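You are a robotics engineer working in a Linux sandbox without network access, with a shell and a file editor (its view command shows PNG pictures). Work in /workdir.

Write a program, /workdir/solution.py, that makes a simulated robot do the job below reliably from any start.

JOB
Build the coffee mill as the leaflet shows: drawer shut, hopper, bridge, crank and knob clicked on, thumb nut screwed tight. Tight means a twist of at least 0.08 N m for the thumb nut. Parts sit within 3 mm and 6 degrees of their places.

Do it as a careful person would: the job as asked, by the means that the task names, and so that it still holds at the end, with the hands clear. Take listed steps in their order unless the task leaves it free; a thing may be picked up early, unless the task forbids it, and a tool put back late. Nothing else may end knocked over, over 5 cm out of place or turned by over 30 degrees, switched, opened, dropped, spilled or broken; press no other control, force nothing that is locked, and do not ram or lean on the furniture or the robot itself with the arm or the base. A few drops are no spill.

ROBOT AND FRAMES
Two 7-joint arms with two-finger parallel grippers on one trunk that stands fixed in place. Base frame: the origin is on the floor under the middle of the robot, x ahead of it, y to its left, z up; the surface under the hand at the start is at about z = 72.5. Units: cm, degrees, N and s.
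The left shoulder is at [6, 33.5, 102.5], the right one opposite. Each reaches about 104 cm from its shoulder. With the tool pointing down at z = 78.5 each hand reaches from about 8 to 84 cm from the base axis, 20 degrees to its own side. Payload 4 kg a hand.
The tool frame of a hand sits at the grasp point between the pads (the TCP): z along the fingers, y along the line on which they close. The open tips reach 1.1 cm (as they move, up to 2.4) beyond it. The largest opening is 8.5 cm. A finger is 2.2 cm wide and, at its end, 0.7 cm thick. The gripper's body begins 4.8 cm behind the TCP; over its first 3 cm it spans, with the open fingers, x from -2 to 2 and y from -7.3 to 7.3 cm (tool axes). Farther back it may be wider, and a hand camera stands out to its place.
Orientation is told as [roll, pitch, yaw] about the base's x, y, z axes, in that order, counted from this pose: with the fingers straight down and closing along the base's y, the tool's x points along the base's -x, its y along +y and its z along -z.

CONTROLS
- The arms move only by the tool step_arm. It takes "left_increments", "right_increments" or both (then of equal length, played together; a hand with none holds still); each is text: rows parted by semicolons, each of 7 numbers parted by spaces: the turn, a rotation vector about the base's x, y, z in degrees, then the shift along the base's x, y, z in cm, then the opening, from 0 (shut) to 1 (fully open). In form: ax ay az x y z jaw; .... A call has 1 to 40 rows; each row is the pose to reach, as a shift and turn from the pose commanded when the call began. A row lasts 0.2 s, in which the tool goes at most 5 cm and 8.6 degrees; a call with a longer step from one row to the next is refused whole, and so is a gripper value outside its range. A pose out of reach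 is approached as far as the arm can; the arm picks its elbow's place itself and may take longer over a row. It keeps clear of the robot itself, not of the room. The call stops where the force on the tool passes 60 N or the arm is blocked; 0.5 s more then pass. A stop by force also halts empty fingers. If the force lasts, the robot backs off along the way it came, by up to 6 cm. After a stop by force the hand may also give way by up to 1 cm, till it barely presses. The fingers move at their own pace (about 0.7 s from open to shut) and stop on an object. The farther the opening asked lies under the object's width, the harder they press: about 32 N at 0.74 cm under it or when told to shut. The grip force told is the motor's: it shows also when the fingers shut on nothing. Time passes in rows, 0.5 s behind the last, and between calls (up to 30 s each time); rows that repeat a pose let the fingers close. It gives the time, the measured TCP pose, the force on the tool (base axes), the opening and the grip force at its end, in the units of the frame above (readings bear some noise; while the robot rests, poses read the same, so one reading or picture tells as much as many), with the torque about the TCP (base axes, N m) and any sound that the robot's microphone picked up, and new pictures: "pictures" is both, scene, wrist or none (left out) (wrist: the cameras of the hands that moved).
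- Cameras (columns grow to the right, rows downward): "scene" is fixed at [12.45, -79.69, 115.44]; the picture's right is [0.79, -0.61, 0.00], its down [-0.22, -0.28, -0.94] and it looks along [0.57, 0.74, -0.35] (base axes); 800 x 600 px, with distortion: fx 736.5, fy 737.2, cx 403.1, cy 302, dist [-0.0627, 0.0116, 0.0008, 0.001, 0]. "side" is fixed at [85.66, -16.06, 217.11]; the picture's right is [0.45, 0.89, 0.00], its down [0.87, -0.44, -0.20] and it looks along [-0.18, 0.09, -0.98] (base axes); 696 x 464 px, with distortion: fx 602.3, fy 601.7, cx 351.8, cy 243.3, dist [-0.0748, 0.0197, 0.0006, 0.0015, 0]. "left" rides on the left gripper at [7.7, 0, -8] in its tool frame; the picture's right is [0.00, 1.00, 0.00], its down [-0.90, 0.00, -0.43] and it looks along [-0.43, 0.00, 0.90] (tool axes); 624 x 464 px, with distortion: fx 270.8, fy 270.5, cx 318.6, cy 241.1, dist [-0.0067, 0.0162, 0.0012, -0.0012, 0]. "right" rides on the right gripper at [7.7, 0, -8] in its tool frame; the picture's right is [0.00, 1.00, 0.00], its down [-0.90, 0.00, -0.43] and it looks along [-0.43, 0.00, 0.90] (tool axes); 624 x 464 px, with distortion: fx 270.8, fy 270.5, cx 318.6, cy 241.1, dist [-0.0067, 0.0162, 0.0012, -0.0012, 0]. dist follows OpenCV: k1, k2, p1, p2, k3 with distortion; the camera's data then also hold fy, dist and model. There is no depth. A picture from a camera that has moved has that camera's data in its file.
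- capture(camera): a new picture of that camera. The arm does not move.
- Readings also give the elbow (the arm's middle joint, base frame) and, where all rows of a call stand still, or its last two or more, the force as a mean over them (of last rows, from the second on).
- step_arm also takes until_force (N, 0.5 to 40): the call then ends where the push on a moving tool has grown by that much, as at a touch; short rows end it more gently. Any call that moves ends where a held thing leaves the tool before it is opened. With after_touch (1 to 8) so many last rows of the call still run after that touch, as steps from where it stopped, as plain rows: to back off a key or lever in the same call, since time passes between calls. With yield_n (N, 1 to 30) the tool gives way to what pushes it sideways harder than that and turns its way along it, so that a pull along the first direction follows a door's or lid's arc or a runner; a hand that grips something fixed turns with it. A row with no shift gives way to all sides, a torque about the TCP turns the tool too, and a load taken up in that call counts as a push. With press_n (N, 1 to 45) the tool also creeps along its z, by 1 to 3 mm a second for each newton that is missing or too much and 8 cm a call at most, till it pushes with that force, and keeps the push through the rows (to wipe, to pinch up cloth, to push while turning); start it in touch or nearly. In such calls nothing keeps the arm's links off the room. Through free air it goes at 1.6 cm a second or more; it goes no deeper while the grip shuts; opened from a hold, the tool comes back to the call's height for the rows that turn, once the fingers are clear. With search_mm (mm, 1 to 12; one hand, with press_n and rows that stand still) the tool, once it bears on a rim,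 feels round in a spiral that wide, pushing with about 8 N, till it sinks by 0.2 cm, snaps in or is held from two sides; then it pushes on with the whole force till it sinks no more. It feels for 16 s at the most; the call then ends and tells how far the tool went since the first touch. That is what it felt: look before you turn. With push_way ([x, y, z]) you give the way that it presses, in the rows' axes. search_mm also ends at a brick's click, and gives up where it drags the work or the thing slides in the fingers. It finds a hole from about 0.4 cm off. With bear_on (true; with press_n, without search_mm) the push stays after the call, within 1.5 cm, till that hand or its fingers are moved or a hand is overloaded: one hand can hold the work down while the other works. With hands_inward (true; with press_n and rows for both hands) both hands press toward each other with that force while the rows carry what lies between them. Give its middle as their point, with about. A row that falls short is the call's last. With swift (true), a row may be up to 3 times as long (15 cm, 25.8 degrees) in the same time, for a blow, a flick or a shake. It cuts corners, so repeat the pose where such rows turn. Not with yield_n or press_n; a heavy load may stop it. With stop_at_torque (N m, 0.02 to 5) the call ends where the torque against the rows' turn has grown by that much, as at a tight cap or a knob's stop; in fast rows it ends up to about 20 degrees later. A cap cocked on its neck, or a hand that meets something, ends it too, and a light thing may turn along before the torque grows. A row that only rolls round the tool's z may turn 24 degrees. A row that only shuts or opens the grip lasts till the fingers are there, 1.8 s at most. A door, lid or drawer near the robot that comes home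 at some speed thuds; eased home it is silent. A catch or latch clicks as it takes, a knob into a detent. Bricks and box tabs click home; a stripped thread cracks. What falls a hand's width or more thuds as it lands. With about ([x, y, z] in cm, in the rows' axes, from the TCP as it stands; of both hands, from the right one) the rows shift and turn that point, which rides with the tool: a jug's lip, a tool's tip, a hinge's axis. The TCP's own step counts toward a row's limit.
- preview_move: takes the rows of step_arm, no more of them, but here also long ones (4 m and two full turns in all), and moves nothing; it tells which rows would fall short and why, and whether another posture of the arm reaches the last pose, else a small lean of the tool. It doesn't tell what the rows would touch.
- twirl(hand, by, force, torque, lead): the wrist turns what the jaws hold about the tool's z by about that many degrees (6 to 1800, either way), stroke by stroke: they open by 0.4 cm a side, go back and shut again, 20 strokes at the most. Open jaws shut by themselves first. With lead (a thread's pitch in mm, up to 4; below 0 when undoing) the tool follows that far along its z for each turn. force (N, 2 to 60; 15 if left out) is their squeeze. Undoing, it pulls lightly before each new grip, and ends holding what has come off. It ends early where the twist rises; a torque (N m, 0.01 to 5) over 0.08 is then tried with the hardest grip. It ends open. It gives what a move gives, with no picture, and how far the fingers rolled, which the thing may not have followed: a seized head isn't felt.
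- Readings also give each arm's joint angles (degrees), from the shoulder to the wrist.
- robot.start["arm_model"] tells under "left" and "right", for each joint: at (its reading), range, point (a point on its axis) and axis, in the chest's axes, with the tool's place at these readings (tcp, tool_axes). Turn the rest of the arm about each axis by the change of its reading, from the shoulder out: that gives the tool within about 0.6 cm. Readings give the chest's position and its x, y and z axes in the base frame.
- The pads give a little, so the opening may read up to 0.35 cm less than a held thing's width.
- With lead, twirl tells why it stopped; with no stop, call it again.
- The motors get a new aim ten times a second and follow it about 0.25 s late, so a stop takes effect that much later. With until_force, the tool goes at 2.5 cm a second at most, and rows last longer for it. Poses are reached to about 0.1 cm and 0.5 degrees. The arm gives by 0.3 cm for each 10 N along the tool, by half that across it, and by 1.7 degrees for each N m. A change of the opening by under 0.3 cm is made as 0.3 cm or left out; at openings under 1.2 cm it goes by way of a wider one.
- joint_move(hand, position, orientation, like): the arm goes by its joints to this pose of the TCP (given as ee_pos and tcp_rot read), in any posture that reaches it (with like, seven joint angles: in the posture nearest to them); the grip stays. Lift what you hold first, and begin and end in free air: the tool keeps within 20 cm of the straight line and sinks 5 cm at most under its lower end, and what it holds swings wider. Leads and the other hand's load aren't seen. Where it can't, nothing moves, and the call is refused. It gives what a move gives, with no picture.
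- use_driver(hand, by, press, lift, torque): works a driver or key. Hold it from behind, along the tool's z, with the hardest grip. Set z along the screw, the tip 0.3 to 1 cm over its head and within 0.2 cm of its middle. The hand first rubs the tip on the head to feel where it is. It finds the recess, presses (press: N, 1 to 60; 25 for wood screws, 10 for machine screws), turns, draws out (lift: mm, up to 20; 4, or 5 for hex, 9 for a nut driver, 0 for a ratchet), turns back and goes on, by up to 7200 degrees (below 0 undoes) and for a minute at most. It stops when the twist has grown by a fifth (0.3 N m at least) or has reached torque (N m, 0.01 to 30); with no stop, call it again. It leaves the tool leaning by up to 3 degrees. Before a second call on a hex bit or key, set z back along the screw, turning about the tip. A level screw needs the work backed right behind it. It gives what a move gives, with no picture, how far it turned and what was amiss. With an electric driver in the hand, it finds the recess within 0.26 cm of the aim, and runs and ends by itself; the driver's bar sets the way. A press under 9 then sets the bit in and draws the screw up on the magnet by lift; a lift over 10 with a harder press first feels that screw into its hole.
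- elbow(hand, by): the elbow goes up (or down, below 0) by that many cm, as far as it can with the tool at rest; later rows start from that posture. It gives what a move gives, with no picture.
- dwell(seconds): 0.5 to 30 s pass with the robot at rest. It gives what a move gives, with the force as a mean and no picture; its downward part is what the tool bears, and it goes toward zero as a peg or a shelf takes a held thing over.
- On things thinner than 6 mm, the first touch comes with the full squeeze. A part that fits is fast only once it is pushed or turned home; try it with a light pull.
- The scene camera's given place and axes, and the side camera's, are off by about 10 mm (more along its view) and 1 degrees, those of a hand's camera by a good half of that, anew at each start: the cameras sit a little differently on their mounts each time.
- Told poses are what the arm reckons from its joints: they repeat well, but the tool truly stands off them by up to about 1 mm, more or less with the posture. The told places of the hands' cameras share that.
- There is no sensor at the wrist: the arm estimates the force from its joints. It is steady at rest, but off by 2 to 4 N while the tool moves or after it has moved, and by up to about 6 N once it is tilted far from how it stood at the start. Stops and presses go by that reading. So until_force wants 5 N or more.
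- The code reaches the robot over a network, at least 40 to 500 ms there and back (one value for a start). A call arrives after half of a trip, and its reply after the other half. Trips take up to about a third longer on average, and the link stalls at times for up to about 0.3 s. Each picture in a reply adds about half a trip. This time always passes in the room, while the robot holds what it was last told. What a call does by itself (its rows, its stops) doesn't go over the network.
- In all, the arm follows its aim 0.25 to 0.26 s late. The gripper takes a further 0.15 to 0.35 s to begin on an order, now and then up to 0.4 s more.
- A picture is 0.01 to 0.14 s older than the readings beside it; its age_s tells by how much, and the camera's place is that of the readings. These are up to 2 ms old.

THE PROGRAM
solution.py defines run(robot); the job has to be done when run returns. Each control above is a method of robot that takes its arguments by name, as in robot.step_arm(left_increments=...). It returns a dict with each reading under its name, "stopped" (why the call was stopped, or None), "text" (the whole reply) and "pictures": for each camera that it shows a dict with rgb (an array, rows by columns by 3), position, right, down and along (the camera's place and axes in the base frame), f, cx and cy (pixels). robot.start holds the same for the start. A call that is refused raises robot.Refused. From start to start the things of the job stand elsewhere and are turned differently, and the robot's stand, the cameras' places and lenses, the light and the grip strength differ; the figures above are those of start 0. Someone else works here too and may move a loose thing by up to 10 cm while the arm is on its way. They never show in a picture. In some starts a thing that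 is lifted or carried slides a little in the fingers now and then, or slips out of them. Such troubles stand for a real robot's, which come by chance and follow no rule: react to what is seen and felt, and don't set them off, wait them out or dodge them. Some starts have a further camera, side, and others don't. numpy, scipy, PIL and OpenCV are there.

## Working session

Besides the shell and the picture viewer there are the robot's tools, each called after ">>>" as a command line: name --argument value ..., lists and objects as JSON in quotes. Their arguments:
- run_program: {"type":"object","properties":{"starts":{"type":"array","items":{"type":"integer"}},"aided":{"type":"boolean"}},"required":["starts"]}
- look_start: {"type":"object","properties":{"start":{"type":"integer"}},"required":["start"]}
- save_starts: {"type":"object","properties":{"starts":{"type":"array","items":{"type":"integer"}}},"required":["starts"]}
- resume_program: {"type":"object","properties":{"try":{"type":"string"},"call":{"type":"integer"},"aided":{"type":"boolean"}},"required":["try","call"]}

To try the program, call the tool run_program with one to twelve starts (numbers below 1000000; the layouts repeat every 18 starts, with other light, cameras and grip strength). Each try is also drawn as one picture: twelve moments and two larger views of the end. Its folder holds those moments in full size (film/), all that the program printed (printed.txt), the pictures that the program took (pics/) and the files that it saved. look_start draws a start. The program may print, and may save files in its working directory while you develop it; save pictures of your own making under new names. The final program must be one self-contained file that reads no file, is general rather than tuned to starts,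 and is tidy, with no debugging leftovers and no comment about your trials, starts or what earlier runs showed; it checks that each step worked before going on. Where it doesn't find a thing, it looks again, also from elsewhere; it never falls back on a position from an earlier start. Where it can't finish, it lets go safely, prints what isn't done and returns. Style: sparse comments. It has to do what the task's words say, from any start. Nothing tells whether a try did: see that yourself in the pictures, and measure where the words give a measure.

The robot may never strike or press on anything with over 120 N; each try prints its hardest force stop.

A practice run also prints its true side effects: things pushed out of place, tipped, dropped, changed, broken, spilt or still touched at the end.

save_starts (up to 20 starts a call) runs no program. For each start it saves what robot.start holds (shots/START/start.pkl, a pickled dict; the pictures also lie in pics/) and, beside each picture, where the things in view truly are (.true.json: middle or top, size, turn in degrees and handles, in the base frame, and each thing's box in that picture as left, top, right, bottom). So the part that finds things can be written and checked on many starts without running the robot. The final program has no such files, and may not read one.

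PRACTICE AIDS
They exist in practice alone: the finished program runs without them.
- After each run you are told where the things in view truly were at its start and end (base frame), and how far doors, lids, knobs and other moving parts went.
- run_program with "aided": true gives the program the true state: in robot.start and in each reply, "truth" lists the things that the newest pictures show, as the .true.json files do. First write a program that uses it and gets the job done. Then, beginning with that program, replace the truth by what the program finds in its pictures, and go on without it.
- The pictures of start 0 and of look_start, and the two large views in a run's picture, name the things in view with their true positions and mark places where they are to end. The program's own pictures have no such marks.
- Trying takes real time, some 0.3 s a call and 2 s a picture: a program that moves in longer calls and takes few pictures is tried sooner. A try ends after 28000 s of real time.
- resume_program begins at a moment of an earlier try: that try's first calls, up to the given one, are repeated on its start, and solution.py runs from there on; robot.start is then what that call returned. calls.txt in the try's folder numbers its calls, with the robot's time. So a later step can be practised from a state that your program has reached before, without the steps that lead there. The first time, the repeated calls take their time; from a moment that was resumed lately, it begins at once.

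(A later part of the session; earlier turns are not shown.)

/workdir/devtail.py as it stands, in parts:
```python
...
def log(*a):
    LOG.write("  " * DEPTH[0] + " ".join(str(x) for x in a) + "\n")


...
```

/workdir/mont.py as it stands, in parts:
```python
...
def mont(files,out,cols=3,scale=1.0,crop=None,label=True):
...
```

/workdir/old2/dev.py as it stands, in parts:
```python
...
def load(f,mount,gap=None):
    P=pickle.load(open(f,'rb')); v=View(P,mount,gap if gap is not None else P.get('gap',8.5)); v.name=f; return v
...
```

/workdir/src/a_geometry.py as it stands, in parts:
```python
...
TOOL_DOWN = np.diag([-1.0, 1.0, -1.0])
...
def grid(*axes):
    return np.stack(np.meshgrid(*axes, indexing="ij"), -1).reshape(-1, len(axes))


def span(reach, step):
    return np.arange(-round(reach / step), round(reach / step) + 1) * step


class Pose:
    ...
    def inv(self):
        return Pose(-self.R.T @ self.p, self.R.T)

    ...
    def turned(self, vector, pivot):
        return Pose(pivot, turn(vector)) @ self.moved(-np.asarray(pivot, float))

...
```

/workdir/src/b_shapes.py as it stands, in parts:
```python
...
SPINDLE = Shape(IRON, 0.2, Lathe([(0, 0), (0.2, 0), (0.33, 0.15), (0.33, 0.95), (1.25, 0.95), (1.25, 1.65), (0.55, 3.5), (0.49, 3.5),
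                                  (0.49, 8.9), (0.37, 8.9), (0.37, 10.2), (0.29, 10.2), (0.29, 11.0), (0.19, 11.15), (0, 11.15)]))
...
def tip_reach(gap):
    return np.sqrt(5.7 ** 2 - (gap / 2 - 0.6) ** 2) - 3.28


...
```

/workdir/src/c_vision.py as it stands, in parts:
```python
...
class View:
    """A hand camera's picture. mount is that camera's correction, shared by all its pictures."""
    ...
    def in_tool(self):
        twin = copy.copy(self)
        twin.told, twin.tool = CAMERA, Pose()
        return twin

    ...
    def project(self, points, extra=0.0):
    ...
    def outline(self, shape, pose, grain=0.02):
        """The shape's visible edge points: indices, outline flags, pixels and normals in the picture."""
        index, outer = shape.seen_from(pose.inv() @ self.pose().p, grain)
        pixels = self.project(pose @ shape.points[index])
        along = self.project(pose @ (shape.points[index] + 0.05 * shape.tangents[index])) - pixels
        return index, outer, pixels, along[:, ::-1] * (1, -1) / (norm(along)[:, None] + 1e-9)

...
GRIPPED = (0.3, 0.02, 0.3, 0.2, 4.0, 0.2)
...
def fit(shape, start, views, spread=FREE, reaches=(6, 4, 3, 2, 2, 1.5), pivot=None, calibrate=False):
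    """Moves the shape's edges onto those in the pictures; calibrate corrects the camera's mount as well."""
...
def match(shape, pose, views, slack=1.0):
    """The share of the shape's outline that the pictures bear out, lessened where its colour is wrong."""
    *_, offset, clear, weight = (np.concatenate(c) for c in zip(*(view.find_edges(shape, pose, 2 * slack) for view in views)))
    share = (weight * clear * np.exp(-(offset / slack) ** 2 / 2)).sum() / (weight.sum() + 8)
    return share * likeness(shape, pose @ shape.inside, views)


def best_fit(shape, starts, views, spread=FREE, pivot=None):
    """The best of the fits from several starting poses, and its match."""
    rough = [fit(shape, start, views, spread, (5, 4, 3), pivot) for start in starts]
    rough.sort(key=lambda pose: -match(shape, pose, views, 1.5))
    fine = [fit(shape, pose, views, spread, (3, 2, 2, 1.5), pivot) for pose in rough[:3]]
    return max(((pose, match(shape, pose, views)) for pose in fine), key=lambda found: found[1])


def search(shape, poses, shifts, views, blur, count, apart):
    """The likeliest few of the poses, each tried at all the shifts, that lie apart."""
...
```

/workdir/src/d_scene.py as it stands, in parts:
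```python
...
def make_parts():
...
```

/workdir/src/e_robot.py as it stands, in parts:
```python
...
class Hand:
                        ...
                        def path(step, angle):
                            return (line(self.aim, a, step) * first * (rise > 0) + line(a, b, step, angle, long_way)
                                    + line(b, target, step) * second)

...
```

```bash
cd /workdir && cat > lg.sh <<'EOF'
#!/bin/bash
# lg.sh run from to
d=$(ls -d runs/$1_* | head -1)
grep -v -E "capture|^ *> (inspect|find|fetch|follow_mill|check_grip|measure_lean|plan|pick|lower|set_tips)|< (find|fetch|pick|set_tips|measure_lean|mount|recover|press_home)" $d/log.txt | sed -n "/${2:-take_stock}/,/${3:-XXXX}/p" | sed 's/step_arm //; s/  */ /g; s/ cpu [0-9.]*//; s/ t=[0-9.]*//; s/until_force/uf/; s/, / /g' | cut -c1-${4:-190}
EOF
chmod +x lg.sh; ./lg.sh 029 "STATE bridge"
```

```text
STATE bridge at call 181
> mount bridge
 #182 right 2 [52.24 -3.96 101.61] [0.6 0.0 -14.8] F [-1.4 0.2 0.3] gap 8.53 
 #183 joint_move right [35.97 -42.0 105.49] [0.1 0.2 -69.9] F [0.1 0.1 1.1] gap 8.53 
 #184 left 9 [58.5 26.62 84.37] [-0.1 0.0 14.9] F [0.2 0.3 -0.3] gap 8.53 
 #186 left 17 [60.12 26.42 84.37] [0.2 0.0 135.3] F [0.1 -0.9 -0.7] gap 8.53 
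 best_fit <59.32 27.08 73.32 y26.0 t0.6> 0.70
 < inspect [<59.32 27.09 73.30 y26.0 t0.0> 0.70 [V185 V187]] pose <59.35 27.01 73.18 y26.2 t1.0>
 < plan [<0.00 0.00 2.95 y0.0 t180.0> [<52.78 -3.84 84.39 y90.1 t0.2> <52.79 -3.88 91.04 y90.1 t0.0>]] pose <59.32 27.09 73.30 y26.0 t0.0>
 #188 left 15 [59.4 26.94 81.19] [-0.1 0.3 26.1] F [1.1 0.5 1.0] gap 3.92 
 #190 left 7 [('uf' 8)] [59.33 27.11 76.21] [-0.1 0.0 25.9] F [0.8 -0.7 0.2] gap 3.92 
 #191 left 1 [59.34 27.09 76.26] [-0.1 -0.1 25.9] F [0.9 -1.3 0.2] gap 2.09 
 #192 left 3 [59.29 27.11 77.7] [-0.1 -0.1 25.9] F [0.9 0.2 -3.3] gap 2.09 
 > insert left bridge 180.00
 #193 left 17 [52.84 -3.87 93.92] [-0.3 -0.1 90.0] F [2.1 -1.4 -0.5] gap 2.09 
 best_fit <0.02 0.10 2.95 y-0.0 t179.7> 0.67
 < check_grip held <-0.06 0.08 3.03 y-1.9 t179.9> [0.41 179.87 -0.0]
 < follow_mill 0.11 case <52.77 -3.99 72.49 y-89.9 t0.2>
 #195 left 3 [52.85 -4.03 92.49] [0.0 0.3 90.0] F [1.1 0.2 0.3] gap 2.09 
 #196 left 34 [('uf' 7)] [52.84 -4.01 87.07] [-0.1 0.1 90.0] F [-1.2 0.9 4.5] gap 2.09 
 < lower True pose <59.32 27.09 73.30 y26.0 t0.0>
 #197 left 1 [52.84 -4.01 87.08] [0.0 0.2 90.0] F [-0.4 0.6 1.3] gap 3.31 
 #198 left 2 [52.79 -3.97 89.9] [0.0 0.2 90.0] F [1.4 0.2 -3.3] gap 3.31 
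 < insert pose <52.71 -3.93 84.08 y90.3 t0.1>
 > press_home left bridge
 #199 left 2 [52.71 -3.94 92.51] [0.0 0.2 90.5] F [1.4 0.7 -2.4] gap 1.51 
 #200 left 6 [('uf' 8)] [52.75 -4.0 88.97] [0.0 0.1 90.5] F [0.1 -1.5 0.1] gap 1.51 
 #201 left 6 [('press_n' 18)] [52.81 -4.05 88.59] [-0.4 0.4 90.6] F [-3.1 2.0 18.5] gap 1.57 
 #202 left 6 [('press_n' 27)] [52.98 -4.12 88.5] [-0.3 0.5 90.6] F [-3.3 2.7 26.3] gap 1.51 heard: snap
 #203 left 3 [52.71 -3.92 90.63] [0.1 0.2 90.6] F [-1.5 -1.0 -2.2] gap 1.48 
 > measure left bridge
 #204 left 5 [52.97 -4.43 95.15] [-0.1 -0.1 114.6] F [0.4 -0.2 -2.6] gap 8.53 
 #206 left 14 [52.31 -4.11 95.12] [-0.2 -0.1 15.4] F [-0.8 -2.3 -0.6] gap 8.53 
 < follow_mill 0.02 case <52.76 -4.00 72.49 y-89.9 t0.2>
 best_fit <52.72 -3.96 84.05 y90.4 t0.6> 0.52
 best_fit <52.75 -3.98 77.89 y-89.9 t0.3> 0.45
 < measure True pose <52.72 -3.96 84.05 y90.4 t0.6>
STATE collar at call 207
> mount collar
 #208 left 2 [52.36 -4.09 101.59] [-0.3 -0.1 15.4] F [0.4 1.0 -1.2] gap 8.53 
 #209 joint_move left [35.99 41.95 105.56] [-0.1 0.1 69.9] F [2.2 -1.1 -0.4] gap 8.53 
 #210 right 8 [42.6 -35.3 80.42] [-0.2 -0.3 -15.3] F [-1.1 -0.3 1.4] gap 8.53 
 #212 right 16 [41.66 -35.51 80.56] [0.1 0.1 -134.6] F [-0.9 -0.2 0.3] gap 8.53 
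 best_fit <41.92 -35.04 73.35 y-7.0 t1.5> 0.60
 < inspect [<41.94 -35.05 73.30 y-18.9 t0.0> 0.60 [V211 V213]] pose <42.03 -35.03 73.15 y15.1 t1.2>
 < plan [<0.00 0.00 2.56 y0.0 t180.0> [<52.71 -3.96 86.44 y-49.9 t0.0> <52.70 -3.96 91.04 y-49.9 t0.0>]] pose <41.94 -35.05 73.30 y-18.9 t0.0>
 #214 right 16 [41.93 -35.13 80.79] [0.1 -0.2 -18.8] F [0.8 0.1 0.3] gap 4.73 
 #216 right 7 [('uf' 8)] [41.89 -35.14 75.97] [0.1 -0.1 -18.9] F [-1.4 0.3 1.0] gap 4.73 
 #217 right 1 [41.9 -35.17 76.0] [0.0 -0.2 -18.9] F [-1.6 0.4 3.5] gap 2.96 
 #218 right 2 [41.93 -35.22 76.99] [0.0 -0.2 -18.9] F [-1.7 -0.1 -0.4] gap 2.96 
 > insert right collar 40.00
 #219 right 18 [52.68 -4.12 93.72] [0.0 0.2 -49.7] F [0.3 0.1 0.0] gap 2.96 
 best_fit <0.12 0.02 2.52 y1.0 t177.9> 0.53
 < check_grip held <0.12 0.01 2.52 y0.5 t177.9> [0.0 -177.94 0.01]
 < follow_mill 0.12 case <52.83 -3.90 72.49 y-89.6 t0.2>
 #221 right 3 [52.81 -4.05 91.94] [0.0 -2.4 -49.7] F [0.0 0.0 0.1] gap 2.96 
 #222 right 21 [('uf' 7)] [52.79 -3.98 88.8] [0.2 -2.3 -49.7] F [-1.1 -0.8 5.5] gap 2.96 
 < lower True pose <41.94 -35.05 73.30 y-18.9 t0.0>
 #223 right 1 [52.79 -3.99 88.8] [0.0 -2.3 -49.7] F [0.5 0.4 0.3] gap 4.15 
 #224 right 2 [52.73 -3.93 90.48] [0.1 -2.4 -49.7] F [0.9 0.0 -1.1] gap 4.15 
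 < insert pose <52.80 -3.84 86.24 y-49.7 t0.3>
 > measure right collar
 #225 right 6 [52.34 -3.85 95.95] [0.0 -0.4 -15.0] F [-1.1 0.7 0.5] gap 8.47 
 #227 right 14 [53.0 -3.47 96.02] [0.0 -0.3 -114.8] F [-0.1 -0.6 -0.5] gap 8.47 
 < follow_mill 0.04 case <52.80 -3.89 72.49 y-89.9 t0.2>
 best_fit <52.92 -4.01 86.13 y-88.0 t7.6> 0.56
 best_fit <52.79 -3.87 77.89 y-89.9 t0.7> 0.44
 < measure False pose <52.92 -4.01 86.13 y-88.0 t7.6>
! mount: the collar is not in its place
> recover
 #229 right 1 [53.0 -3.48 96.02] [0.0 -0.3 -114.7] F [-0.1 -0.6 -0.4] gap 8.47 
 #230 right 1 [52.98 -3.5 97.07] [0.0 -0.3 -114.7] F [-0.4 -0.5 -1.8] gap 8.47 
> mount collar
 #231 right 4 [52.43 -4.56 93.52] [0.3 0.0 -135.1] F [-0.6 0.0 -0.6] gap 8.47 
 #233 right 17 [53.43 -4.24 93.36] [-0.2 0.2 -14.8] F [0.2 0.3 1.7] gap 8.47 
 best_fit <52.88 -4.03 86.08 y-45.8 t5.8> 0.54
 < inspect [<52.88 -4.03 86.08 y-45.8 t5.8> 0.54 [V232 V234]] pose <52.92 -4.01 86.13 y-88.0 t7.6>
 < plan [<0.00 0.00 2.56 y0.0 t180.0> [<52.84 -3.96 86.44 y-9.9 t0.0> <52.85 -3.98 91.04 y-9.9 t0.0>]] pose <52.88 -4.03 86.08 y-45.8 t5.8>
 #235 right 11 [52.46 -3.57 93.69] [3.6 -4.6 -90.8] F [1.0 0.5 0.1] gap 4.67 
 #237 right 7 [('uf' 8)] [52.71 -3.9 88.6] [3.6 -4.6 -90.7] F [0.1 0.1 1.1] gap 4.67 
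 #238 right 1 [52.7 -3.91 88.68] [3.6 -4.6 -91.1] F [0.4 0.1 0.8] gap 2.87 
 #239 right 6 [52.67 -3.9 92.65] [3.6 -4.6 -91.1] F [-0.5 0.1 0.0] gap 2.87 
 > insert right collar 80.00
 #240 right 6 [52.89 -4.05 93.57] [0.1 -0.1 -55.1] F [-1.7 -0.2 -0.1] gap 2.87 
 best_fit <0.08 0.01 2.50 y44.7 t175.4> 0.54
 < check_grip held <0.05 0.00 2.54 y44.9 t176.1> [-67.48 -162.91 2.32]
 < follow_mill 0.03 case <52.78 -3.90 72.49 y-89.8 t0.2>
 #242 right 3 [52.72 -4.06 92.01] [0.2 -4.1 -54.8] F [-1.3 0.4 1.3] gap 2.87 
 #243 right 21 [('uf' 7)] [52.74 -3.97 88.7] [0.3 -4.1 -54.8] F [-1.3 0.4 2.3] gap 2.87 
 < lower True pose <52.88 -4.03 86.08 y-45.8 t5.8>
 #244 right 1 [52.73 -3.97 88.54] [0.3 -4.1 -54.8] F [-0.6 0.0 -0.1] gap 4.09 
 #245 right 2 [52.62 -3.89 90.67] [0.4 -4.1 -54.8] F [0.0 0.4 -0.1] gap 4.09 
 < insert pose <52.83 -3.96 86.12 y-9.8 t0.3>
 > measure right collar
 #246 right 6 [52.37 -3.96 96.01] [0.1 -0.3 -14.7] F [-0.4 -0.5 1.7] gap 8.53 
 #248 right 14 [52.94 -3.65 96.06] [0.0 -0.1 -114.9] F [-1.2 0.4 1.6] gap 8.53 
 < follow_mill 0.01 case <52.78 -3.89 72.49 y-89.8 t0.2>
 best_fit <52.86 -4.04 86.10 y-84.1 t7.4> 0.56
 best_fit <52.77 -3.88 77.89 y-89.8 t0.4> 0.37
 < measure False pose <52.86 -4.04 86.10 y-84.1 t7.4>
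! mount: the collar is not in its place
> recover
 #250 right 1 [52.94 -3.66 96.05] [0.0 -0.2 -114.8] F [-1.1 0.4 1.4] gap 8.53 
 #251 right 1 [52.95 -3.7 97.0] [0.0 -0.2 -114.8] F [-0.4 1.1 1.7] gap 8.53 
> mount collar
 #252 right 4 [52.44 -4.55 93.42] [0.0 -0.3 -135.0] F [-0.5 1.2 0.5] gap 8.53 
 #254 right 17 [53.38 -4.28 93.39] [0.4 0.4 -14.8] F [-0.1 0.8 0.2] gap 8.53 
 best_fit <52.84 -3.99 86.13 y-86.1 t4.6> 0.55
 < inspect [<52.84 -3.99 86.13 y-86.1 t4.6> 0.55 [V253 V255]] pose <52.86 -4.04 86.10 y-84.1 t7.4>
 < plan [<0.00 0.00 2.56 y0.0 t180.0> [<52.83 -3.90 86.44 y-149.8 t0.0> <52.84 -3.90 91.04 y-149.8 t0.0>]] pose <52.84 -3.99 86.13 y-86.1 t4.6>
 #256 right 2 [52.49 -3.49 93.71] [-3.6 -3.5 -11.2] F [0.2 0.9 0.1] gap 4.73 
 #258 right 7 [('uf' 8)] [52.67 -3.93 88.67] [-3.6 -3.2 -10.8] F [-0.3 0.5 2.1] gap 4.73 
 #259 right 1 [52.67 -3.92 88.72] [-3.6 -3.2 -10.8] F [-0.1 0.5 2.1] gap 2.96 
 #260 right 6 [52.77 -3.93 92.77] [-3.6 -3.2 -10.8] F [-0.4 0.0 0.1] gap 2.96 
 > insert right collar -60.00
 #261 right 9 [52.84 -4.05 93.61] [0.1 0.1 -74.4] F [-1.1 0.4 -0.7] gap 2.96 
 best_fit <0.09 0.02 2.49 y-73.2 t175.8> 0.61
 < check_grip held <0.06 0.01 2.51 y-74.2 t176.3> [107.77 -140.45 -3.43]
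 < follow_mill 0.02 case <52.77 -3.88 72.49 y-89.8 t0.2>
 #263 right 3 [52.8 -3.99 92.04] [-0.1 -4.0 -74.7] F [-0.1 1.0 1.1] gap 2.96 
 #264 right 21 [('uf' 7)] [52.76 -3.92 88.78] [-0.1 -4.0 -74.8] F [-0.4 -0.1 5.4] gap 2.96 
 < lower True pose <52.84 -3.99 86.13 y-86.1 t4.6>
 #265 right 1 [52.75 -3.93 88.78] [-0.2 -4.0 -74.8] F [0.2 0.2 1.8] gap 4.12 
 #266 right 2 [52.69 -3.83 90.54] [-0.1 -4.0 -74.8] F [-0.4 -0.1 -0.6] gap 4.15 
 < insert pose <52.81 -3.90 86.23 y-149.8 t0.3>
 > measure right collar
 #267 right 7 [53.01 -3.61 96.05] [-0.1 -0.3 -115.2] F [0.3 -0.7 -0.3] gap 8.53 
 #269 right 14 [52.33 -3.93 95.94] [0.3 0.0 -14.8] F [0.1 0.1 0.8] gap 8.53 
 < follow_mill 0.02 case <52.78 -3.89 72.49 y-89.8 t0.2>
 best_fit <52.80 -4.02 86.11 y-76.6 t4.7> 0.57
 best_fit <52.77 -3.87 77.89 y-89.8 t0.5> 0.41
 < measure True pose <52.80 -4.02 86.11 y-76.6 t4.7>
STATE crank at call 270
> mount crank
 #271 right 10 [71.07 -34.71 84.05] [-0.1 0.0 -14.8] F [0.2 0.2 1.5] gap 8.53 
 #273 right 17 [72.49 -34.33 84.04] [-0.1 -0.2 -135.0] F [-0.2 0.0 0.6] gap 8.53 
 best_fit <73.77 -31.73 72.58 y-121.2 t5.2> 0.70
 < inspect [<73.77 -31.73 72.58 y-121.2 t5.2> 0.70 [V272 V274]] pose <73.75 -31.70 72.66 y-120.4 t4.6>
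 < plan [<0.00 0.00 3.21 y0.0 t180.0> [<52.84 -3.92 87.29 y-89.8 t0.0> <52.85 -3.93 91.04 y-89.8 t0.0>]] pose <73.77 -31.73 72.58 y-121.2 t5.2>
 #275 right 3 [74.2 -31.28 80.79] [-0.2 -5.2 -121.1] F [0.3 0.5 0.7] gap 3.71 
 #277 right 7 [('uf' 8)] [73.93 -31.57 75.82] [-0.2 -5.2 -121.1] F [-0.8 0.6 2.0] gap 3.71 
 #278 right 1 [73.93 -31.56 75.85] [-0.2 -5.3 -121.1] F [-0.8 0.6 1.9] gap 1.91 
 #279 right 3 [73.96 -31.62 77.38] [-0.2 -5.1 -121.1] F [-0.4 0.2 -0.3] gap 1.91 
 > insert right crank 0.00
 #280 right 17 [52.84 -4.01 94.36] [0.3 0.0 -89.6] F [-0.1 0.2 -0.4] gap 1.91 
 best_fit <0.09 0.01 3.14 y-146.3 t180.0> 0.70
 < check_grip held <0.10 0.02 3.13 y22.5 t180.0> [-0.76 -179.96 0.01]
 < follow_mill 0.03 case <52.76 -3.91 72.49 y-89.7 t0.2>
 #282 right 3 [52.84 -4.18 92.52] [0.1 0.0 -90.1] F [-0.2 0.1 1.7] gap 1.91 
 #283 right 17 [('uf' 7)] [52.81 -4.12 90.37] [0.3 0.0 -90.1] F [-0.5 0.3 2.7] gap 1.91 STOP stopped in row 17 (right hand): the force on the tool changed by as much as was asked; the comman
 < lower True pose <73.77 -31.73 72.58 y-121.2 t5.2>
 #284 right 1 [52.79 -4.21 90.38] [0.3 0.0 -90.1] F [-0.4 0.3 1.8] gap 3.13 
 #285 right 2 [52.74 -4.16 91.83] [0.3 0.0 -90.1] F [-0.9 0.6 0.7] gap 3.16 
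 < insert pose <52.85 -3.90 87.21 y-89.6 t0.3>
 > press_home right crank
 #286 right 2 [52.81 -4.09 92.68] [-0.2 0.2 -89.6] F [-0.7 0.6 0.2] gap 1.16 
 #287 right 3 [('uf' 8)] [52.83 -4.07 91.17] [-0.3 0.2 -89.6] F [-0.9 0.4 1.9] gap 1.16 
 #288 right 6 [('press_n' 18)] [52.91 -3.95 90.67] [-0.1 0.1 -89.6] F [-2.9 -0.9 17.6] gap 1.16 
 #289 right 6 [('press_n' 27)] [52.91 -3.91 90.56] [0.2 0.2 -89.6] F [-2.8 -1.1 25.6] gap 1.19 heard: snap
 #290 right 2 [52.82 -4.08 90.97] [-0.1 0.0 -89.6] F [0.5 1.5 -0.2] gap 1.13 
 > measure right crank
 #291 right 5 [52.98 -3.62 98.22] [0.0 -0.2 -115.1] F [-1.3 0.7 0.5] gap 8.53 
 #293 right 14 [52.38 -3.91 98.11] [0.2 0.1 -15.0] F [1.3 0.5 0.1] gap 8.53 
 < follow_mill 0.02 case <52.75 -3.90 72.49 y-89.8 t0.2>
 best_fit <52.77 -3.93 87.00 y-89.6 t0.4> 0.56
 < measure True pose <52.77 -3.93 87.00 y-89.6 t0.4>
STATE nut at call 294
> mount nut
 #295 right 9 [48.02 -21.61 80.63] [7.4 -12.7 -15.6] F [-0.8 -1.8 1.1] gap 8.53 
 #297 right 18 [48.47 -21.46 80.68] [0.2 -0.3 -134.8] F [0.3 0.3 0.0] gap 8.53 
 best_fit <48.96 -20.84 73.28 y3.4 t1.0> 0.66
 < inspect [<48.95 -20.84 73.30 y7.1 t0.0> 0.66 [V296 V298]] pose <49.04 -20.83 73.11 y8.4 t1.0>
 < plan [<0.00 0.00 2.59 y0.0 t180.0> [<52.78 -3.94 88.94 y-49.8 t0.0> <52.78 -3.94 91.09 y-49.8 t0.0>]] pose <48.95 -20.84 73.30 y7.1 t0.0>
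 #299 right 21 [48.99 -20.95 80.94] [-0.1 0.1 7.2] F [-1.1 0.1 1.4] gap 4.12 
 #301 right 7 [('uf' 8)] [48.95 -20.96 75.9] [-0.1 0.1 7.2] F [-1.0 0.0 1.1] gap 4.12 
 #302 right 1 [48.95 -20.97 75.91] [-0.1 0.1 7.2] F [-1.2 -0.5 1.2] gap 2.44 
 #303 right 3 [48.95 -20.98 77.42] [-0.1 0.0 7.1] F [-0.5 -0.1 -1.1] gap 2.44 
 > insert right nut 40.00
 #304 right 15 [52.8 -4.14 93.65] [0.0 -0.1 -49.6] F [-0.4 -1.4 0.5] gap 2.44 
 best_fit <0.08 0.02 2.60 y-0.5 t179.9> 0.54
 < check_grip held <0.07 0.02 2.60 y3.5 t179.9> [0.0 179.91 0.0]
 < follow_mill 0.11 case <52.81 -3.81 72.49 y-90.5 t0.2>
 #306 right 3 [52.81 -4.0 92.16] [-0.1 -0.1 -50.6] F [-0.6 -0.6 1.1] gap 2.44 
 #307 right 10 [('uf' 7)] [52.88 -4.03 91.37] [0.0 -0.1 -50.6] F [-0.7 0.1 1.7] gap 2.41 STOP stopped in row 10 (right hand): the force on the tool changed by as much as was asked; the comma
 < lower True pose <48.95 -20.84 73.30 y7.1 t0.0>
 #308 right 1 [52.88 -4.03 91.37] [0.0 -0.1 -50.6] F [-0.4 0.4 1.3] gap 3.51 
 #309 right 2 [52.82 -4.03 93.38] [0.0 -0.1 -50.6] F [-0.1 0.2 0.4] gap 3.51 
 < insert pose <52.86 -3.85 88.73 y-50.6 t0.2>
 > measure right nut
 #310 right 6 [52.37 -3.88 99.03] [0.1 -0.2 -15.1] F [-0.6 0.4 0.7] gap 8.53 
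 #312 right 14 [53.05 -3.5 99.03] [-0.2 -0.1 -114.6] F [0.5 -0.2 -0.2] gap 8.53 
 < follow_mill 0.14 case <52.70 -3.89 72.49 y-89.6 t0.1>
 best_fit <52.77 -3.83 88.87 y-39.2 t3.4> 0.50
 < measure True pose <52.77 -3.83 88.87 y-39.2 t3.4>
 > screw_nut
 #314 right 1 [52.95 -3.5 101.51] [-0.1 0.0 -114.5] F [0.2 -0.4 0.5] gap 8.53 
 #315 joint_move right [35.97 -41.99 105.48] [0.1 0.0 -70.0] F [-0.2 0.7 0.3] gap 8.53 
 #316 left 12 [53.18 -3.6 96.93] [0.4 -0.1 29.9] F [0.4 -0.4 -0.9] gap 8.53 
 < follow_mill 0.11 case <52.71 -4.00 72.49 y-89.9 t0.0>
 #318 left 2 [53.19 -3.59 101.56] [0.1 0.0 30.0] F [1.4 -0.4 -1.5] gap 8.53 
 #319 joint_move left [35.96 42.02 105.47] [0.0 -0.2 69.9] F [0.4 -1.2 -0.3] gap 8.53 
 #320 right 13 [50.78 -17.19 90.27] [60.0 0.1 0.4] F [-0.9 -0.4 0.7] gap 0.0 
 #321 right 5 [('uf' 8)] [50.71 -13.74 88.2] [59.9 0.1 0.3] F [-0.4 -2.3 0.9] gap 0.0 
 #322 left 14 [52.88 -4.03 93.16] [0.1 0.3 60.3] F [0.2 -0.5 -0.4] gap 3.6 
 #323 left 4 [('uf' 8)] [52.86 -3.98 91.12] [0.1 0.3 60.3] F [0.9 0.0 0.8] gap 3.6 
 #324 twirl left [('by' 720) ('force' 15) ('torque' 0.15) ('lead' 1.0)] [52.86 -3.92 90.88] [0.2 0.7 60.4] F [0.3 -0.3 -0.7] gap 3.77 fingers rolled: 720.0
 #325 twirl left [('by' 720) ('force' 15) ('torque' 0.15) ('lead' 1.0)] [52.84 -3.9 90.83] [0.1 0.4 60.3] F [-0.3 0.5 -2.1] gap 3.77 fingers rolled: 720.0
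 #326 twirl left [('by' 720) ('force' 15) ('torque' 0.15) ('lead' 1.0)] [52.89 -3.85 90.61] [1.3 0.7 115.8] F [0.4 0.2 -0.1] gap 3.77 STOP the twist at the wrist rose to the torque asked for
 #327 left 2 [52.91 -3.84 93.14] [1.3 0.7 115.8] F [0.2 0.1 0.1] gap 3.77 
 #328 right 5 [50.24 -17.26 90.21] [59.9 0.1 0.6] F [0.4 -0.7 0.0] gap 0.0 
 < screw_nut True
STATE knob at call 328
> mount knob
 #329 left 2 [52.89 -3.78 101.5] [1.3 0.8 115.8] F [0.0 -1.4 0.6] gap 3.77 
 #330 joint_move left [36.0 41.98 105.46] [-0.2 0.1 70.3] F [1.2 -0.5 0.4] gap 3.77 
 #331 right 9 [48.63 -29.17 81.88] [0.1 -0.1 -15.0] F [-0.4 -0.2 1.4] gap 8.47 
 #333 right 16 [48.05 -29.26 81.88] [-0.3 -0.1 -135.0] F [0.1 1.1 0.9] gap 8.47 
 best_fit <46.50 -28.70 74.10 y16.2 t76.0> 0.63
 < inspect [<46.50 -28.70 74.10 y16.2 t76.0> 0.63 [V332 V334]] pose <46.60 -28.64 74.02 y-9.4 t76.9>
 < plan [<-1.40 0.38 2.56 y165.0 t100.0> [<52.78 -11.73 88.37 y130.1 t0.0> <52.78 -11.73 91.12 y130.1 t0.0>]] pose <46.50 -28.70 74.10 y16.2 t76.0>
 #335 right 8 [48.08 -30.11 81.06] [-8.8 4.2 173.5] F [-0.6 0.3 0.7] gap 4.47 
 #337 right 7 [('uf' 8)] [48.56 -29.43 76.03] [-9.3 4.3 173.6] F [-0.5 -0.2 2.0] gap 4.47 
 #338 right 1 [48.56 -29.44 76.07] [-9.3 4.3 173.6] F [-0.6 -0.3 2.3] gap 2.67 
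 #339 right 3 [48.56 -29.45 77.58] [-9.3 4.3 173.6] F [-0.1 0.1 1.9] gap 2.67 
 > insert right knob 220.00
 #340 right 20 [53.37 -13.2 93.6] [1.4 80.1 -63.6] F [0.0 -1.2 0.8] gap 2.67 
 best_fit <-2.17 -0.03 1.68 y-164.9 t96.9> 0.44
 < check_grip held <-2.17 -0.02 1.70 y-164.9 t97.0> [-126.75 16.63 -112.13]
 < follow_mill 0.23 case <52.93 -3.94 72.49 y-89.0 t0.0>
 #342 right 3 [53.69 -13.08 91.92] [-0.1 83.2 -63.9] F [-0.2 -1.8 0.5] gap 2.67 
 #343 right 11 [('uf' 7)] [53.79 -13.16 91.51] [-0.3 83.1 -64.1] F [-0.9 -1.3 2.2] gap 2.67 STOP stopped in row 7 (right hand): the force on the tool changed by as much as was asked; the com
 #344 right 3 [('press_n' 9) ('search_mm' 4) ('push_way' [0 0 -1])] [54.17 -12.97 91.38] [-0.7 83.4 -68.2] F [-2.0 2.1 6.2] gap 2.67 the right tool went since the first touch: [0.39 0.22 -0.
 < lower False pose <46.50 -28.70 74.10 y16.2 t76.0>
 #345 right 4 [53.8 -13.29 93.09] [1.2 82.5 -63.0] F [-0.5 -1.7 -0.1] gap 2.67 
 #346 right 2 [53.79 -13.26 93.06] [1.2 82.6 -63.1] F [-0.6 -1.7 -0.1] gap 2.67 
 best_fit <-2.52 -0.01 1.71 y-165.0 t76.3> 0.41
 < check_grip held <-2.16 -0.02 1.68 y-164.9 t95.7> [-125.4 16.45 -113.47]
 < follow_mill 0.01 case <52.93 -3.96 72.49 y-89.1 t0.0>
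 #348 right 3 [53.71 -13.15 91.77] [1.0 84.3 -63.2] F [-0.8 -0.4 1.5] gap 2.67 
 #349 right 11 [('uf' 7)] [53.75 -13.19 90.37] [2.9 84.5 -61.3] F [-0.2 -1.6 5.7] gap 2.67 
 < lower True pose <46.50 -28.70 74.10 y16.2 t76.0>
 #350 right 1 [53.79 -13.2 90.43] [3.0 84.5 -61.3] F [-0.1 -0.7 1.0] gap 3.92 
 #351 right 2 [54.83 -15.41 90.37] [-0.7 84.2 -64.9] F [0.1 -0.6 0.9] gap 3.92 
 < insert pose <53.12 -11.75 88.05 y130.8 t0.3>
 > press_home right knob
 #352 right 13 [53.11 -11.93 95.36] [0.0 -0.2 -64.3] F [-1.5 -0.7 0.0] gap 0.0 
 #353 right 2 [('uf' 8)] [53.12 -11.9 94.37] [0.0 -0.1 -64.3] F [-0.8 -0.7 1.3] gap 0.0 
 #354 right 6 [('press_n' 18)] [53.21 -11.87 93.68] [0.5 -0.2 -64.2] F [-1.9 -1.6 17.9] gap 0.0 heard: snap
 #355 right 2 [53.04 -11.94 94.17] [0.0 -0.1 -64.2] F [-0.1 -0.3 0.0] gap 0.0 
 > measure right knob
 #356 right 8 [53.32 -11.35 100.58] [0.0 0.0 -115.1] F [0.4 0.6 0.5] gap 8.53 
 #358 right 14 [52.68 -11.79 100.59] [0.1 -0.1 -14.8] F [-1.2 -0.3 1.1] gap 8.53 
 < follow_mill 0.20 case <52.73 -3.97 72.49 y-90.0 t0.0>
 best_fit <52.74 -11.79 88.02 y128.3 t6.5> 0.57
 < measure False pose <52.74 -11.79 88.02 y128.3 t6.5>
#360 right 1 [52.65 -11.75 101.56] [0.2 -0.1 -14.8] F [-1.1 -0.4 -0.2] gap 8.53 
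#361 joint_move right [36.02 -42.02 105.52] [0.2 0.0 -70.0] F [-0.7 0.7 0.4] gap 8.53 
```

```bash
cd /workdir && ls runs/029_start47 | grep -v "^p[0-9]" | tr '\n' ' '; ls runs/029_start47/pics | head -5; head -c 600 runs/029_start47/calls.txt; python - <<'EOF'
import pickle
d=pickle.load(open('/workdir/runs/029_start47/p117.pkl','rb'))
for t in d['truth']: print(t)
p=d['pictures']['left']; print(p['position'],p['along'])
EOF
```

```text
calls.txt film film.png log.txt pics printed.txt solution.py state_bridge.pkl state_collar.pkl state_crank.pkl state_drawer.pkl state_hopper.pkl state_knob.pkl state_nut.pkl state_ring.pkl state_spindle.pkl 000_left.json
000_left.png
000_right.json
000_right.png
000_scene.json
1 0.8 s step_arm
2 4.5 s joint_move
3 6.3 s step_arm
4 6.5 s capture
5 8.5 s step_arm
6 8.8 s capture
7 11.2 s step_arm
8 11.4 s capture
9 13.7 s step_arm
10 13.9 s capture
11 15.2 s step_arm
12 18.5 s joint_move
13 21.3 s step_arm
14 21.5 s capture
15 23.4 s step_arm
16 23.6 s capture
17 26.0 s step_arm
18 26.2 s capture
19 28.1 s step_arm
20 28.3 s capture
21 55.8 s step_arm
22 56.1 s capture
23 57.8 s step_arm
24 58.0 s capture
25 61.5 s step_arm
26 61.7 s capture
27 63.4 s step_arm
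28 63.7 s capture
29 67.1 s step_arm
30 67.4 s capture
31 69.0 s step_arm
32 77.7 s joint_move
33 81.2 s step{'name': 'coffee mill case', 'centre': [53.1, -4.0, 76.6], 'size': [13.2, 12.6, 8.2], 'yaw': -90.0, 'tilt': 0, 'foot_top_z': [72.5, 80.7]}
{'name': 'grounds drawer', 'centre': [50.4, -4.0, 75.9], 'size': [8.8, 12.2, 4.4], 'yaw': -90.0, 'tilt': 0, 'foot_top_z': [73.7, 78.1]}
{'name': 'burr ring', 'centre': [52.8, -4.0, 80.2], 'size': [4.2, 4.2, 3.0], 'yaw': 90.0, 'tilt': 0, 'foot_top_z': [78.7, 81.7]}
{'name': 'burr spindle', 'centre': [52.8, -3.9, 89.2], 'size': [2.7, 2.7, 11.1], 'yaw': -48.0, 'tilt': 1, 'foot_top_z': [83.6, 94.8]}
{'name': 'notched collar', 'centre': [42.0, -35.2, 73.7], 'size': [3.0, 2.9, 0.8], 'yaw': -138.0, 'tilt': 0, 'foot_top_z': [73.3, 74.1]}
{'name': 'bean hopper', 'centre': [64.9, -21.4, 75.3], 'size': [9.0, 9.0, 4.0], 'yaw': -126.0, 'tilt': 0, 'foot_top_z': [73.3, 77.3]}
{'name': 'bearing bridge', 'centre': [59.4, 27.0, 74.3], 'size': [10.0, 2.1, 2.1], 'yaw': 26.0, 'tilt': 0, 'foot_top_z': [73.3, 75.4]}
{'name': 'mill crank', 'centre': [71.9, -35.0, 74.1], 'size': [9.6, 1.9, 2.2], 'yaw': -121.0, 'tilt': 6, 'foot_top_z': [72.5, 75.6]}
{'name': 'thumb nut', 'centre': [48.9, -21.0, 74.2], 'size': [2.5, 2.5, 1.8], 'yaw': -160.0, 'tilt': 0, 'foot_top_z': [73.3, 75.1]}
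{'name': 'crank knob', 'centre': [48.1, -29.1, 74.5], 'size': [2.8, 2.8, 3.5], 'yaw': -125.0, 'tilt': 78, 'foot_top_z': [72.3, 76.6]}
{'name': 'green prep board', 'centre': [56.6, -29.7, 72.9], 'size': [22.0, 30.0, 0.8], 'yaw': -97.0, 'tilt': 0, 'foot_top_z': [72.5, 73.3]}
{'name': 'cream prep board', 'centre': [58.8, 24.4, 73.4], 'size': [22.0, 30.0, 1.8], 'yaw': -89.0, 'tilt': 0, 'foot_top_z': [72.5, 74.3]}
{'name': 'coffee mill leaflet', 'centre': [87.0, 5.9, 85.8], 'size': [42.0, 19.3, 26.5], 'yaw': -90.0, 'tilt': 0, 'foot_top_z': [72.5, 99.0]}
{'name': 'yellow beaker', 'centre': [68.5, -50.0, 76.9], 'size': [6.0, 5.8, 8.8], 'yaw': -90.0, 'tilt': 0, 'foot_top_z': [72.5, 81.3]}
[ 47.27  -9.27 101.17] [ 0.3071  0.3027 -0.9023]
```

```bash
cd /workdir && cat dev.py; cat mont.py; python - <<'EOF'
import pickle, cv2, numpy as np
ims=[]
for n in (117,152,228,341,357,359):
    d=pickle.load(open(f'/workdir/runs/029_start47/p{n:03d}.pkl','rb'))
    im=np.array(list(d['pictures'].values())[0]['rgb'])[:,:,::-1].copy()
    cv2.putText(im,str(n),(5,20),0,0.7,(0,255,255),2)
    ims.append(im)
cv2.imwrite('/workdir/v/m.png',np.vstack([np.hstack(ims[:3]),np.hstack(ims[3:])]))
EOF
```

```text
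import sys; sys.path[:0]=['/workdir/src','/workdir']
import pickle,glob,time
from c_vision import *
from mont import mont
np.set_printoptions(precision=2,suppress=True,linewidth=200)
NAMES={'case':('coffee mill case',CASE),'drawer':('grounds drawer',DRAWER),'ring':('burr ring',RING),'spindle':('burr spindle',SPINDLE),'hopper':('bean hopper',HOPPER),'bridge':('bearing bridge',BRIDGE),'collar':('notched collar',COLLAR),'crank':('mill crank',CRANK),'nut':('thumb nut',NUT),'knob':('crank knob',KNOB)}
def ld(f,mount=None):
    P=pickle.load(open(f,'rb')); v=View(P,P['mount'] if mount is None else mount,P['gap']); v.name=f; v.rgb=P['rgb']; v.gap=P['gap']
    v.truth={t['name']:t for t in P.get('truth') or []}; return v
def data(s,cal=True):
    D=pickle.load(open(f'ov/{s}/data.pkl','rb'))
    if not cal: D['ml']=np.zeros(6); D['mr']=np.zeros(6)
    D['views']=[ld(f'ov/{s}/ov_{h}{k}.pkl',D['m'+h]) for h in 'lr' for k in range(4)]
    G=pickle.load(open('ov/ref2.pkl','rb'))[s]
    D['ref']={n:Pose(*G[n][:2]) for n in NAMES}
    return D
def draw(v,items,half=None,out=450,centre=None,mask=True):
    if items or centre is not None:
        px=v.project(items[0][1]@items[0][0].points) if items else None
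        c=(px.min(0)+px.max(0))/2 if centre is None else v.project(np.array(centre))
        h=half or max(px.max(0)-px.min(0))*0.6+4
    else: c,h=np.array([312,232]),312
    if half==312: c=np.array([312,232])
    s=out/(2*h)
    M=np.array([[s,0,out/2-s*c[0]],[0,s,out/2-s*c[1]]])
    im=cv2.warpAffine(np.ascontiguousarray(v.rgb[:,:,::-1]),M,(out,out),flags=cv2.INTER_CUBIC)
    im=(255*(im/255.)**0.7).astype(np.uint8)
    if mask:
        m=cv2.warpAffine(v.clear,M,(out,out))>0.5
        cs,_=cv2.findContours(m.astype(np.uint8),cv2.RETR_LIST,cv2.CHAIN_APPROX_NONE); cv2.drawContours(im,cs,-1,(255,128,0),1)
    for shape,pose in items:
        idx,outer,px,n=v.outline(shape,pose)
        for q,o in zip(np.clip(px*s+M[:,2],-99,9999),outer):
            cv2.circle(im,(int(q[0]*16),int(q[1]*16)),16,(0,0,255) if o else (255,255,0),-1,cv2.LINE_AA,4)
    return im
import sys,cv2,numpy as np
def mont(files,out,cols=3,scale=1.0,crop=None,label=True):
    ims=[]
    for f in files:
        im=cv2.imread(f) if isinstance(f,str) else f
        if crop: im=im[crop[1]:crop[3],crop[0]:crop[2]]
        im=cv2.resize(im,None,fx=scale,fy=scale,interpolation=cv2.INTER_CUBIC if scale>1 else cv2.INTER_AREA)
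        if label and isinstance(f,str): cv2.putText(im,f.split('/')[-1][:-4],(3,14),0,.45,(0,255,255),1)
        ims.append(im)
    h=max(i.shape[0] for i in ims); w=max(i.shape[1] for i in ims)
    cols=min(cols,len(ims))
    M=np.zeros((h*((len(ims)+cols-1)//cols),w*cols,3),np.uint8)
    for k,i in enumerate(ims): M[k//cols*h:k//cols*h+i.shape[0],k%cols*w:k%cols*w+i.shape[1]]=i
    cv2.imwrite(out,M)
if __name__=='__main__':
    import argparse
    a=argparse.ArgumentParser(); a.add_argument('f',nargs='+'); a.add_argument('-o',default='v/m.png'); a.add_argument('-c',type=int,default=3); a.add_argument('-s',type=float,default=1); a.add_argument('-r',type=lambda s:[int(x) for x in s.split(',')])
    a=a.parse_args(); mont(a.f,a.o,a.c,a.s,a.r)
```

View /workdir/v/m.png

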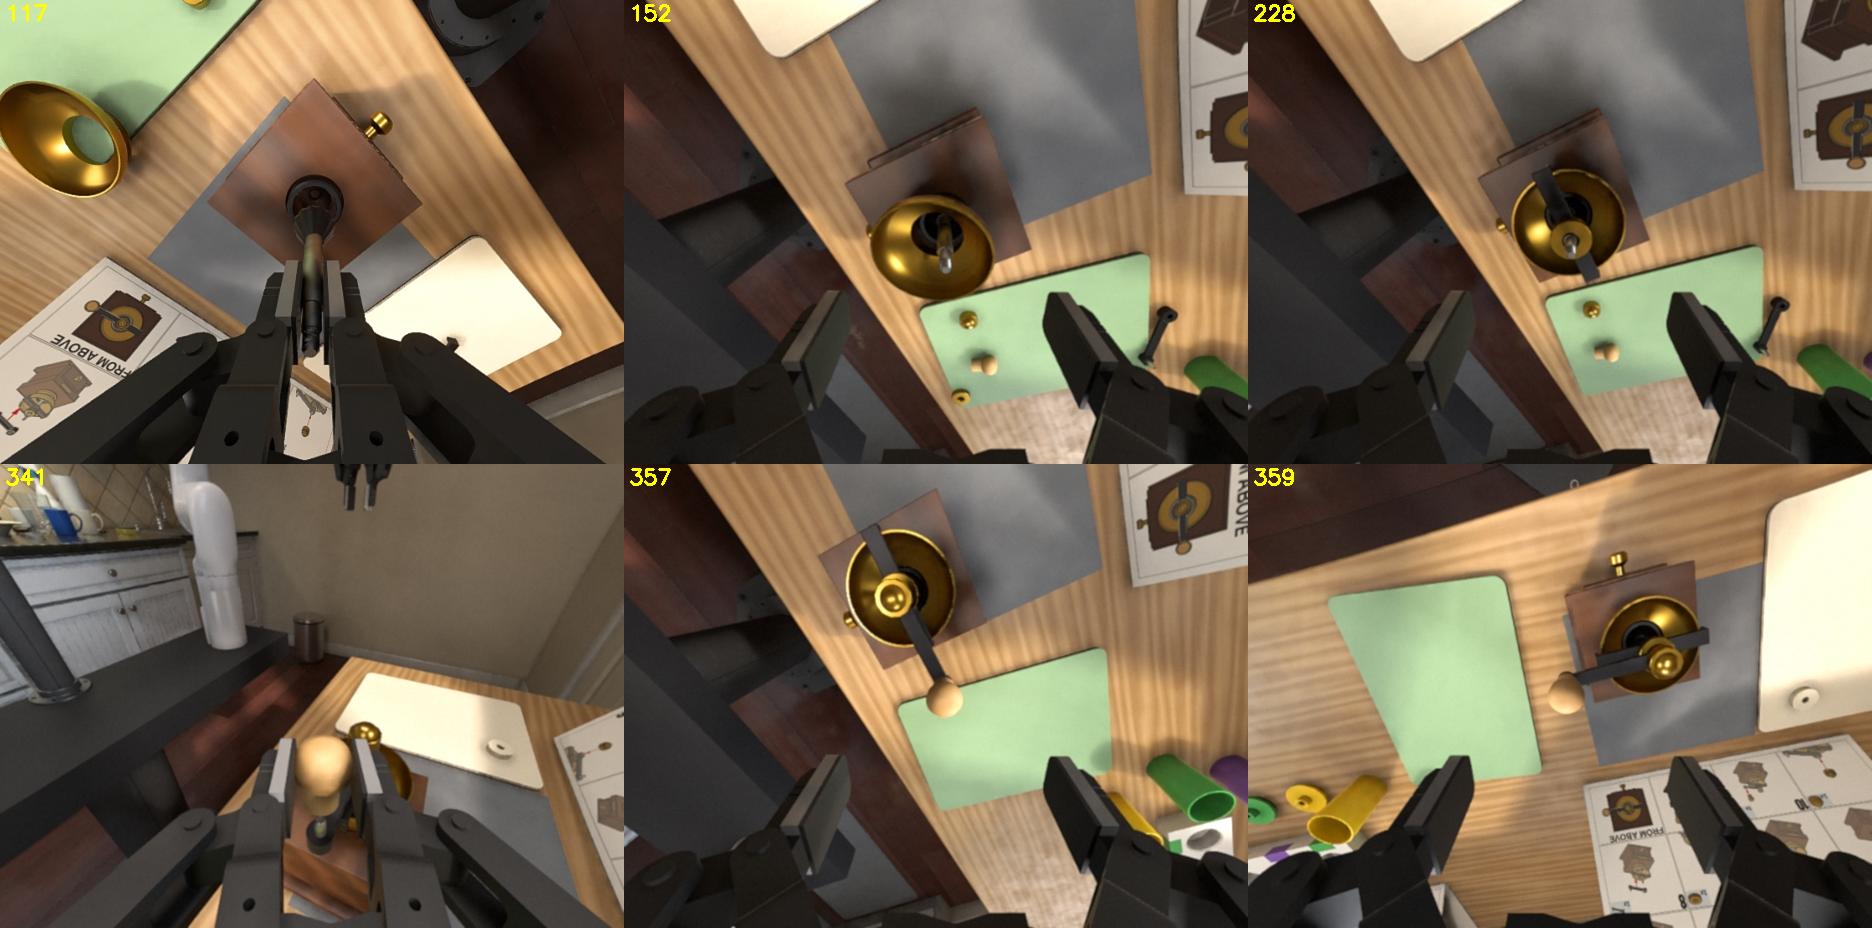

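```bash
cd /workdir && cat > dev.py <<'EOF'
import sys; sys.path[:0]=['/workdir/src','/workdir']
import pickle,glob,time
from f_job import *
from mont import mont
np.set_printoptions(precision=2,suppress=True,linewidth=200)
TRUE={'case':'coffee mill case','drawer':'grounds drawer','ring':'burr ring','spindle':'burr spindle','hopper':'bean hopper','bridge':'bearing bridge','collar':'notched collar','crank':'mill crank','nut':'thumb nut','knob':'crank knob'}
PARTS={p.name:p for p in make_parts()}
def rundir(r): return glob.glob(f'/workdir/runs/{int(r):03d}_*')[0]
def state(r,name='drawer'): return pickle.load(open(f'{rundir(r)}/state_{name}.pkl','rb'))
def view(r,n,gap=None,src=None):
    d=pickle.load(open(f'{rundir(r)}/p{n:03d}.pkl','rb')); h,P=list(d['pictures'].items())[0]
    m=state(src or r)['hands'][h=='right'][0]
    v=View(P,m.copy(),gap if gap is not None else d['gap']); v.rgb=P['rgb']; v.truth={t['name']:t for t in d.get('truth') or []}; v.n=n; return v
def draw(v,items,half=None,out=450,centre=None,mask=True):
    if items or centre is not None:
        px=v.project(items[0][1]@items[0][0].points) if items else None
        c=(px.min(0)+px.max(0))/2 if centre is None else v.project(np.array(centre))
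        h=half or max(px.max(0)-px.min(0))*0.6+4
    else: c,h=np.array([312,232]),312
    if half==312: c=np.array([312,232])
    s=out/(2*h)
    M=np.array([[s,0,out/2-s*c[0]],[0,s,out/2-s*c[1]]])
    im=cv2.warpAffine(np.ascontiguousarray(v.rgb[:,:,::-1]),M,(out,out),flags=cv2.INTER_CUBIC)
    im=(255*(im/255.)**0.7).astype(np.uint8)
    if mask:
        m=cv2.warpAffine(v.clear,M,(out,out))>0.5
        cs,_=cv2.findContours(m.astype(np.uint8),cv2.RETR_LIST,cv2.CHAIN_APPROX_NONE); cv2.drawContours(im,cs,-1,(255,128,0),1)
    for shape,pose in items:
        idx,outer,px,n=v.outline(shape,pose)
        for q,o in zip(np.clip(px*s+M[:,2],-99,9999),outer):
            cv2.circle(im,(int(q[0]*16),int(q[1]*16)),16,(0,0,255) if o else (255,255,0),-1,cv2.LINE_AA,4)
    return im
def pf(v): return f"<{v.p[0]:.2f} {v.p[1]:.2f} {v.p[2]:.2f} y{v.yaw:.1f} t{v.tilt:.1f}>"
EOF
cat > t.py <<'EOF'
from dev import *
v=view(29,117,0.99).in_tool()
nom=Pose((0,0,9.42),TOOL_DOWN).inv()
pivot=(0,0,tip_reach(1)-0.6)
held=fit(SPINDLE,nom,[v],GRIPPED,(4,3,2,1.5),pivot)
slid = search(SPINDLE, [nom.turned((0, a, 0), pivot) for a in span(24, 2)], grid(span(1, 0.1), [0], span(1.2, 0.1)), [v], 2, 3, 0.2)
other, score = best_fit(SPINDLE, [held] + slid, [v], GRIPPED, pivot)
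print(pf(held),match(SPINDLE,nom,[v]),match(SPINDLE,held,[v]),pf(other),score)
mont([draw(v,[],110,600,(0,0,4)),draw(v,[(SPINDLE,held)],110,600,(0,0,4)),draw(v,[(SPINDLE,other)],110,600,(0,0,4))],'v/m.png')
EOF
OMP_NUM_THREADS=1 python t.py
```

```text
<0.05 0.00 9.40 y0.1 t179.8> 0.2985336589389614 0.33169442940266475 <-0.16 -0.03 10.76 y-3.2 t172.2> 0.5034038243443709
```

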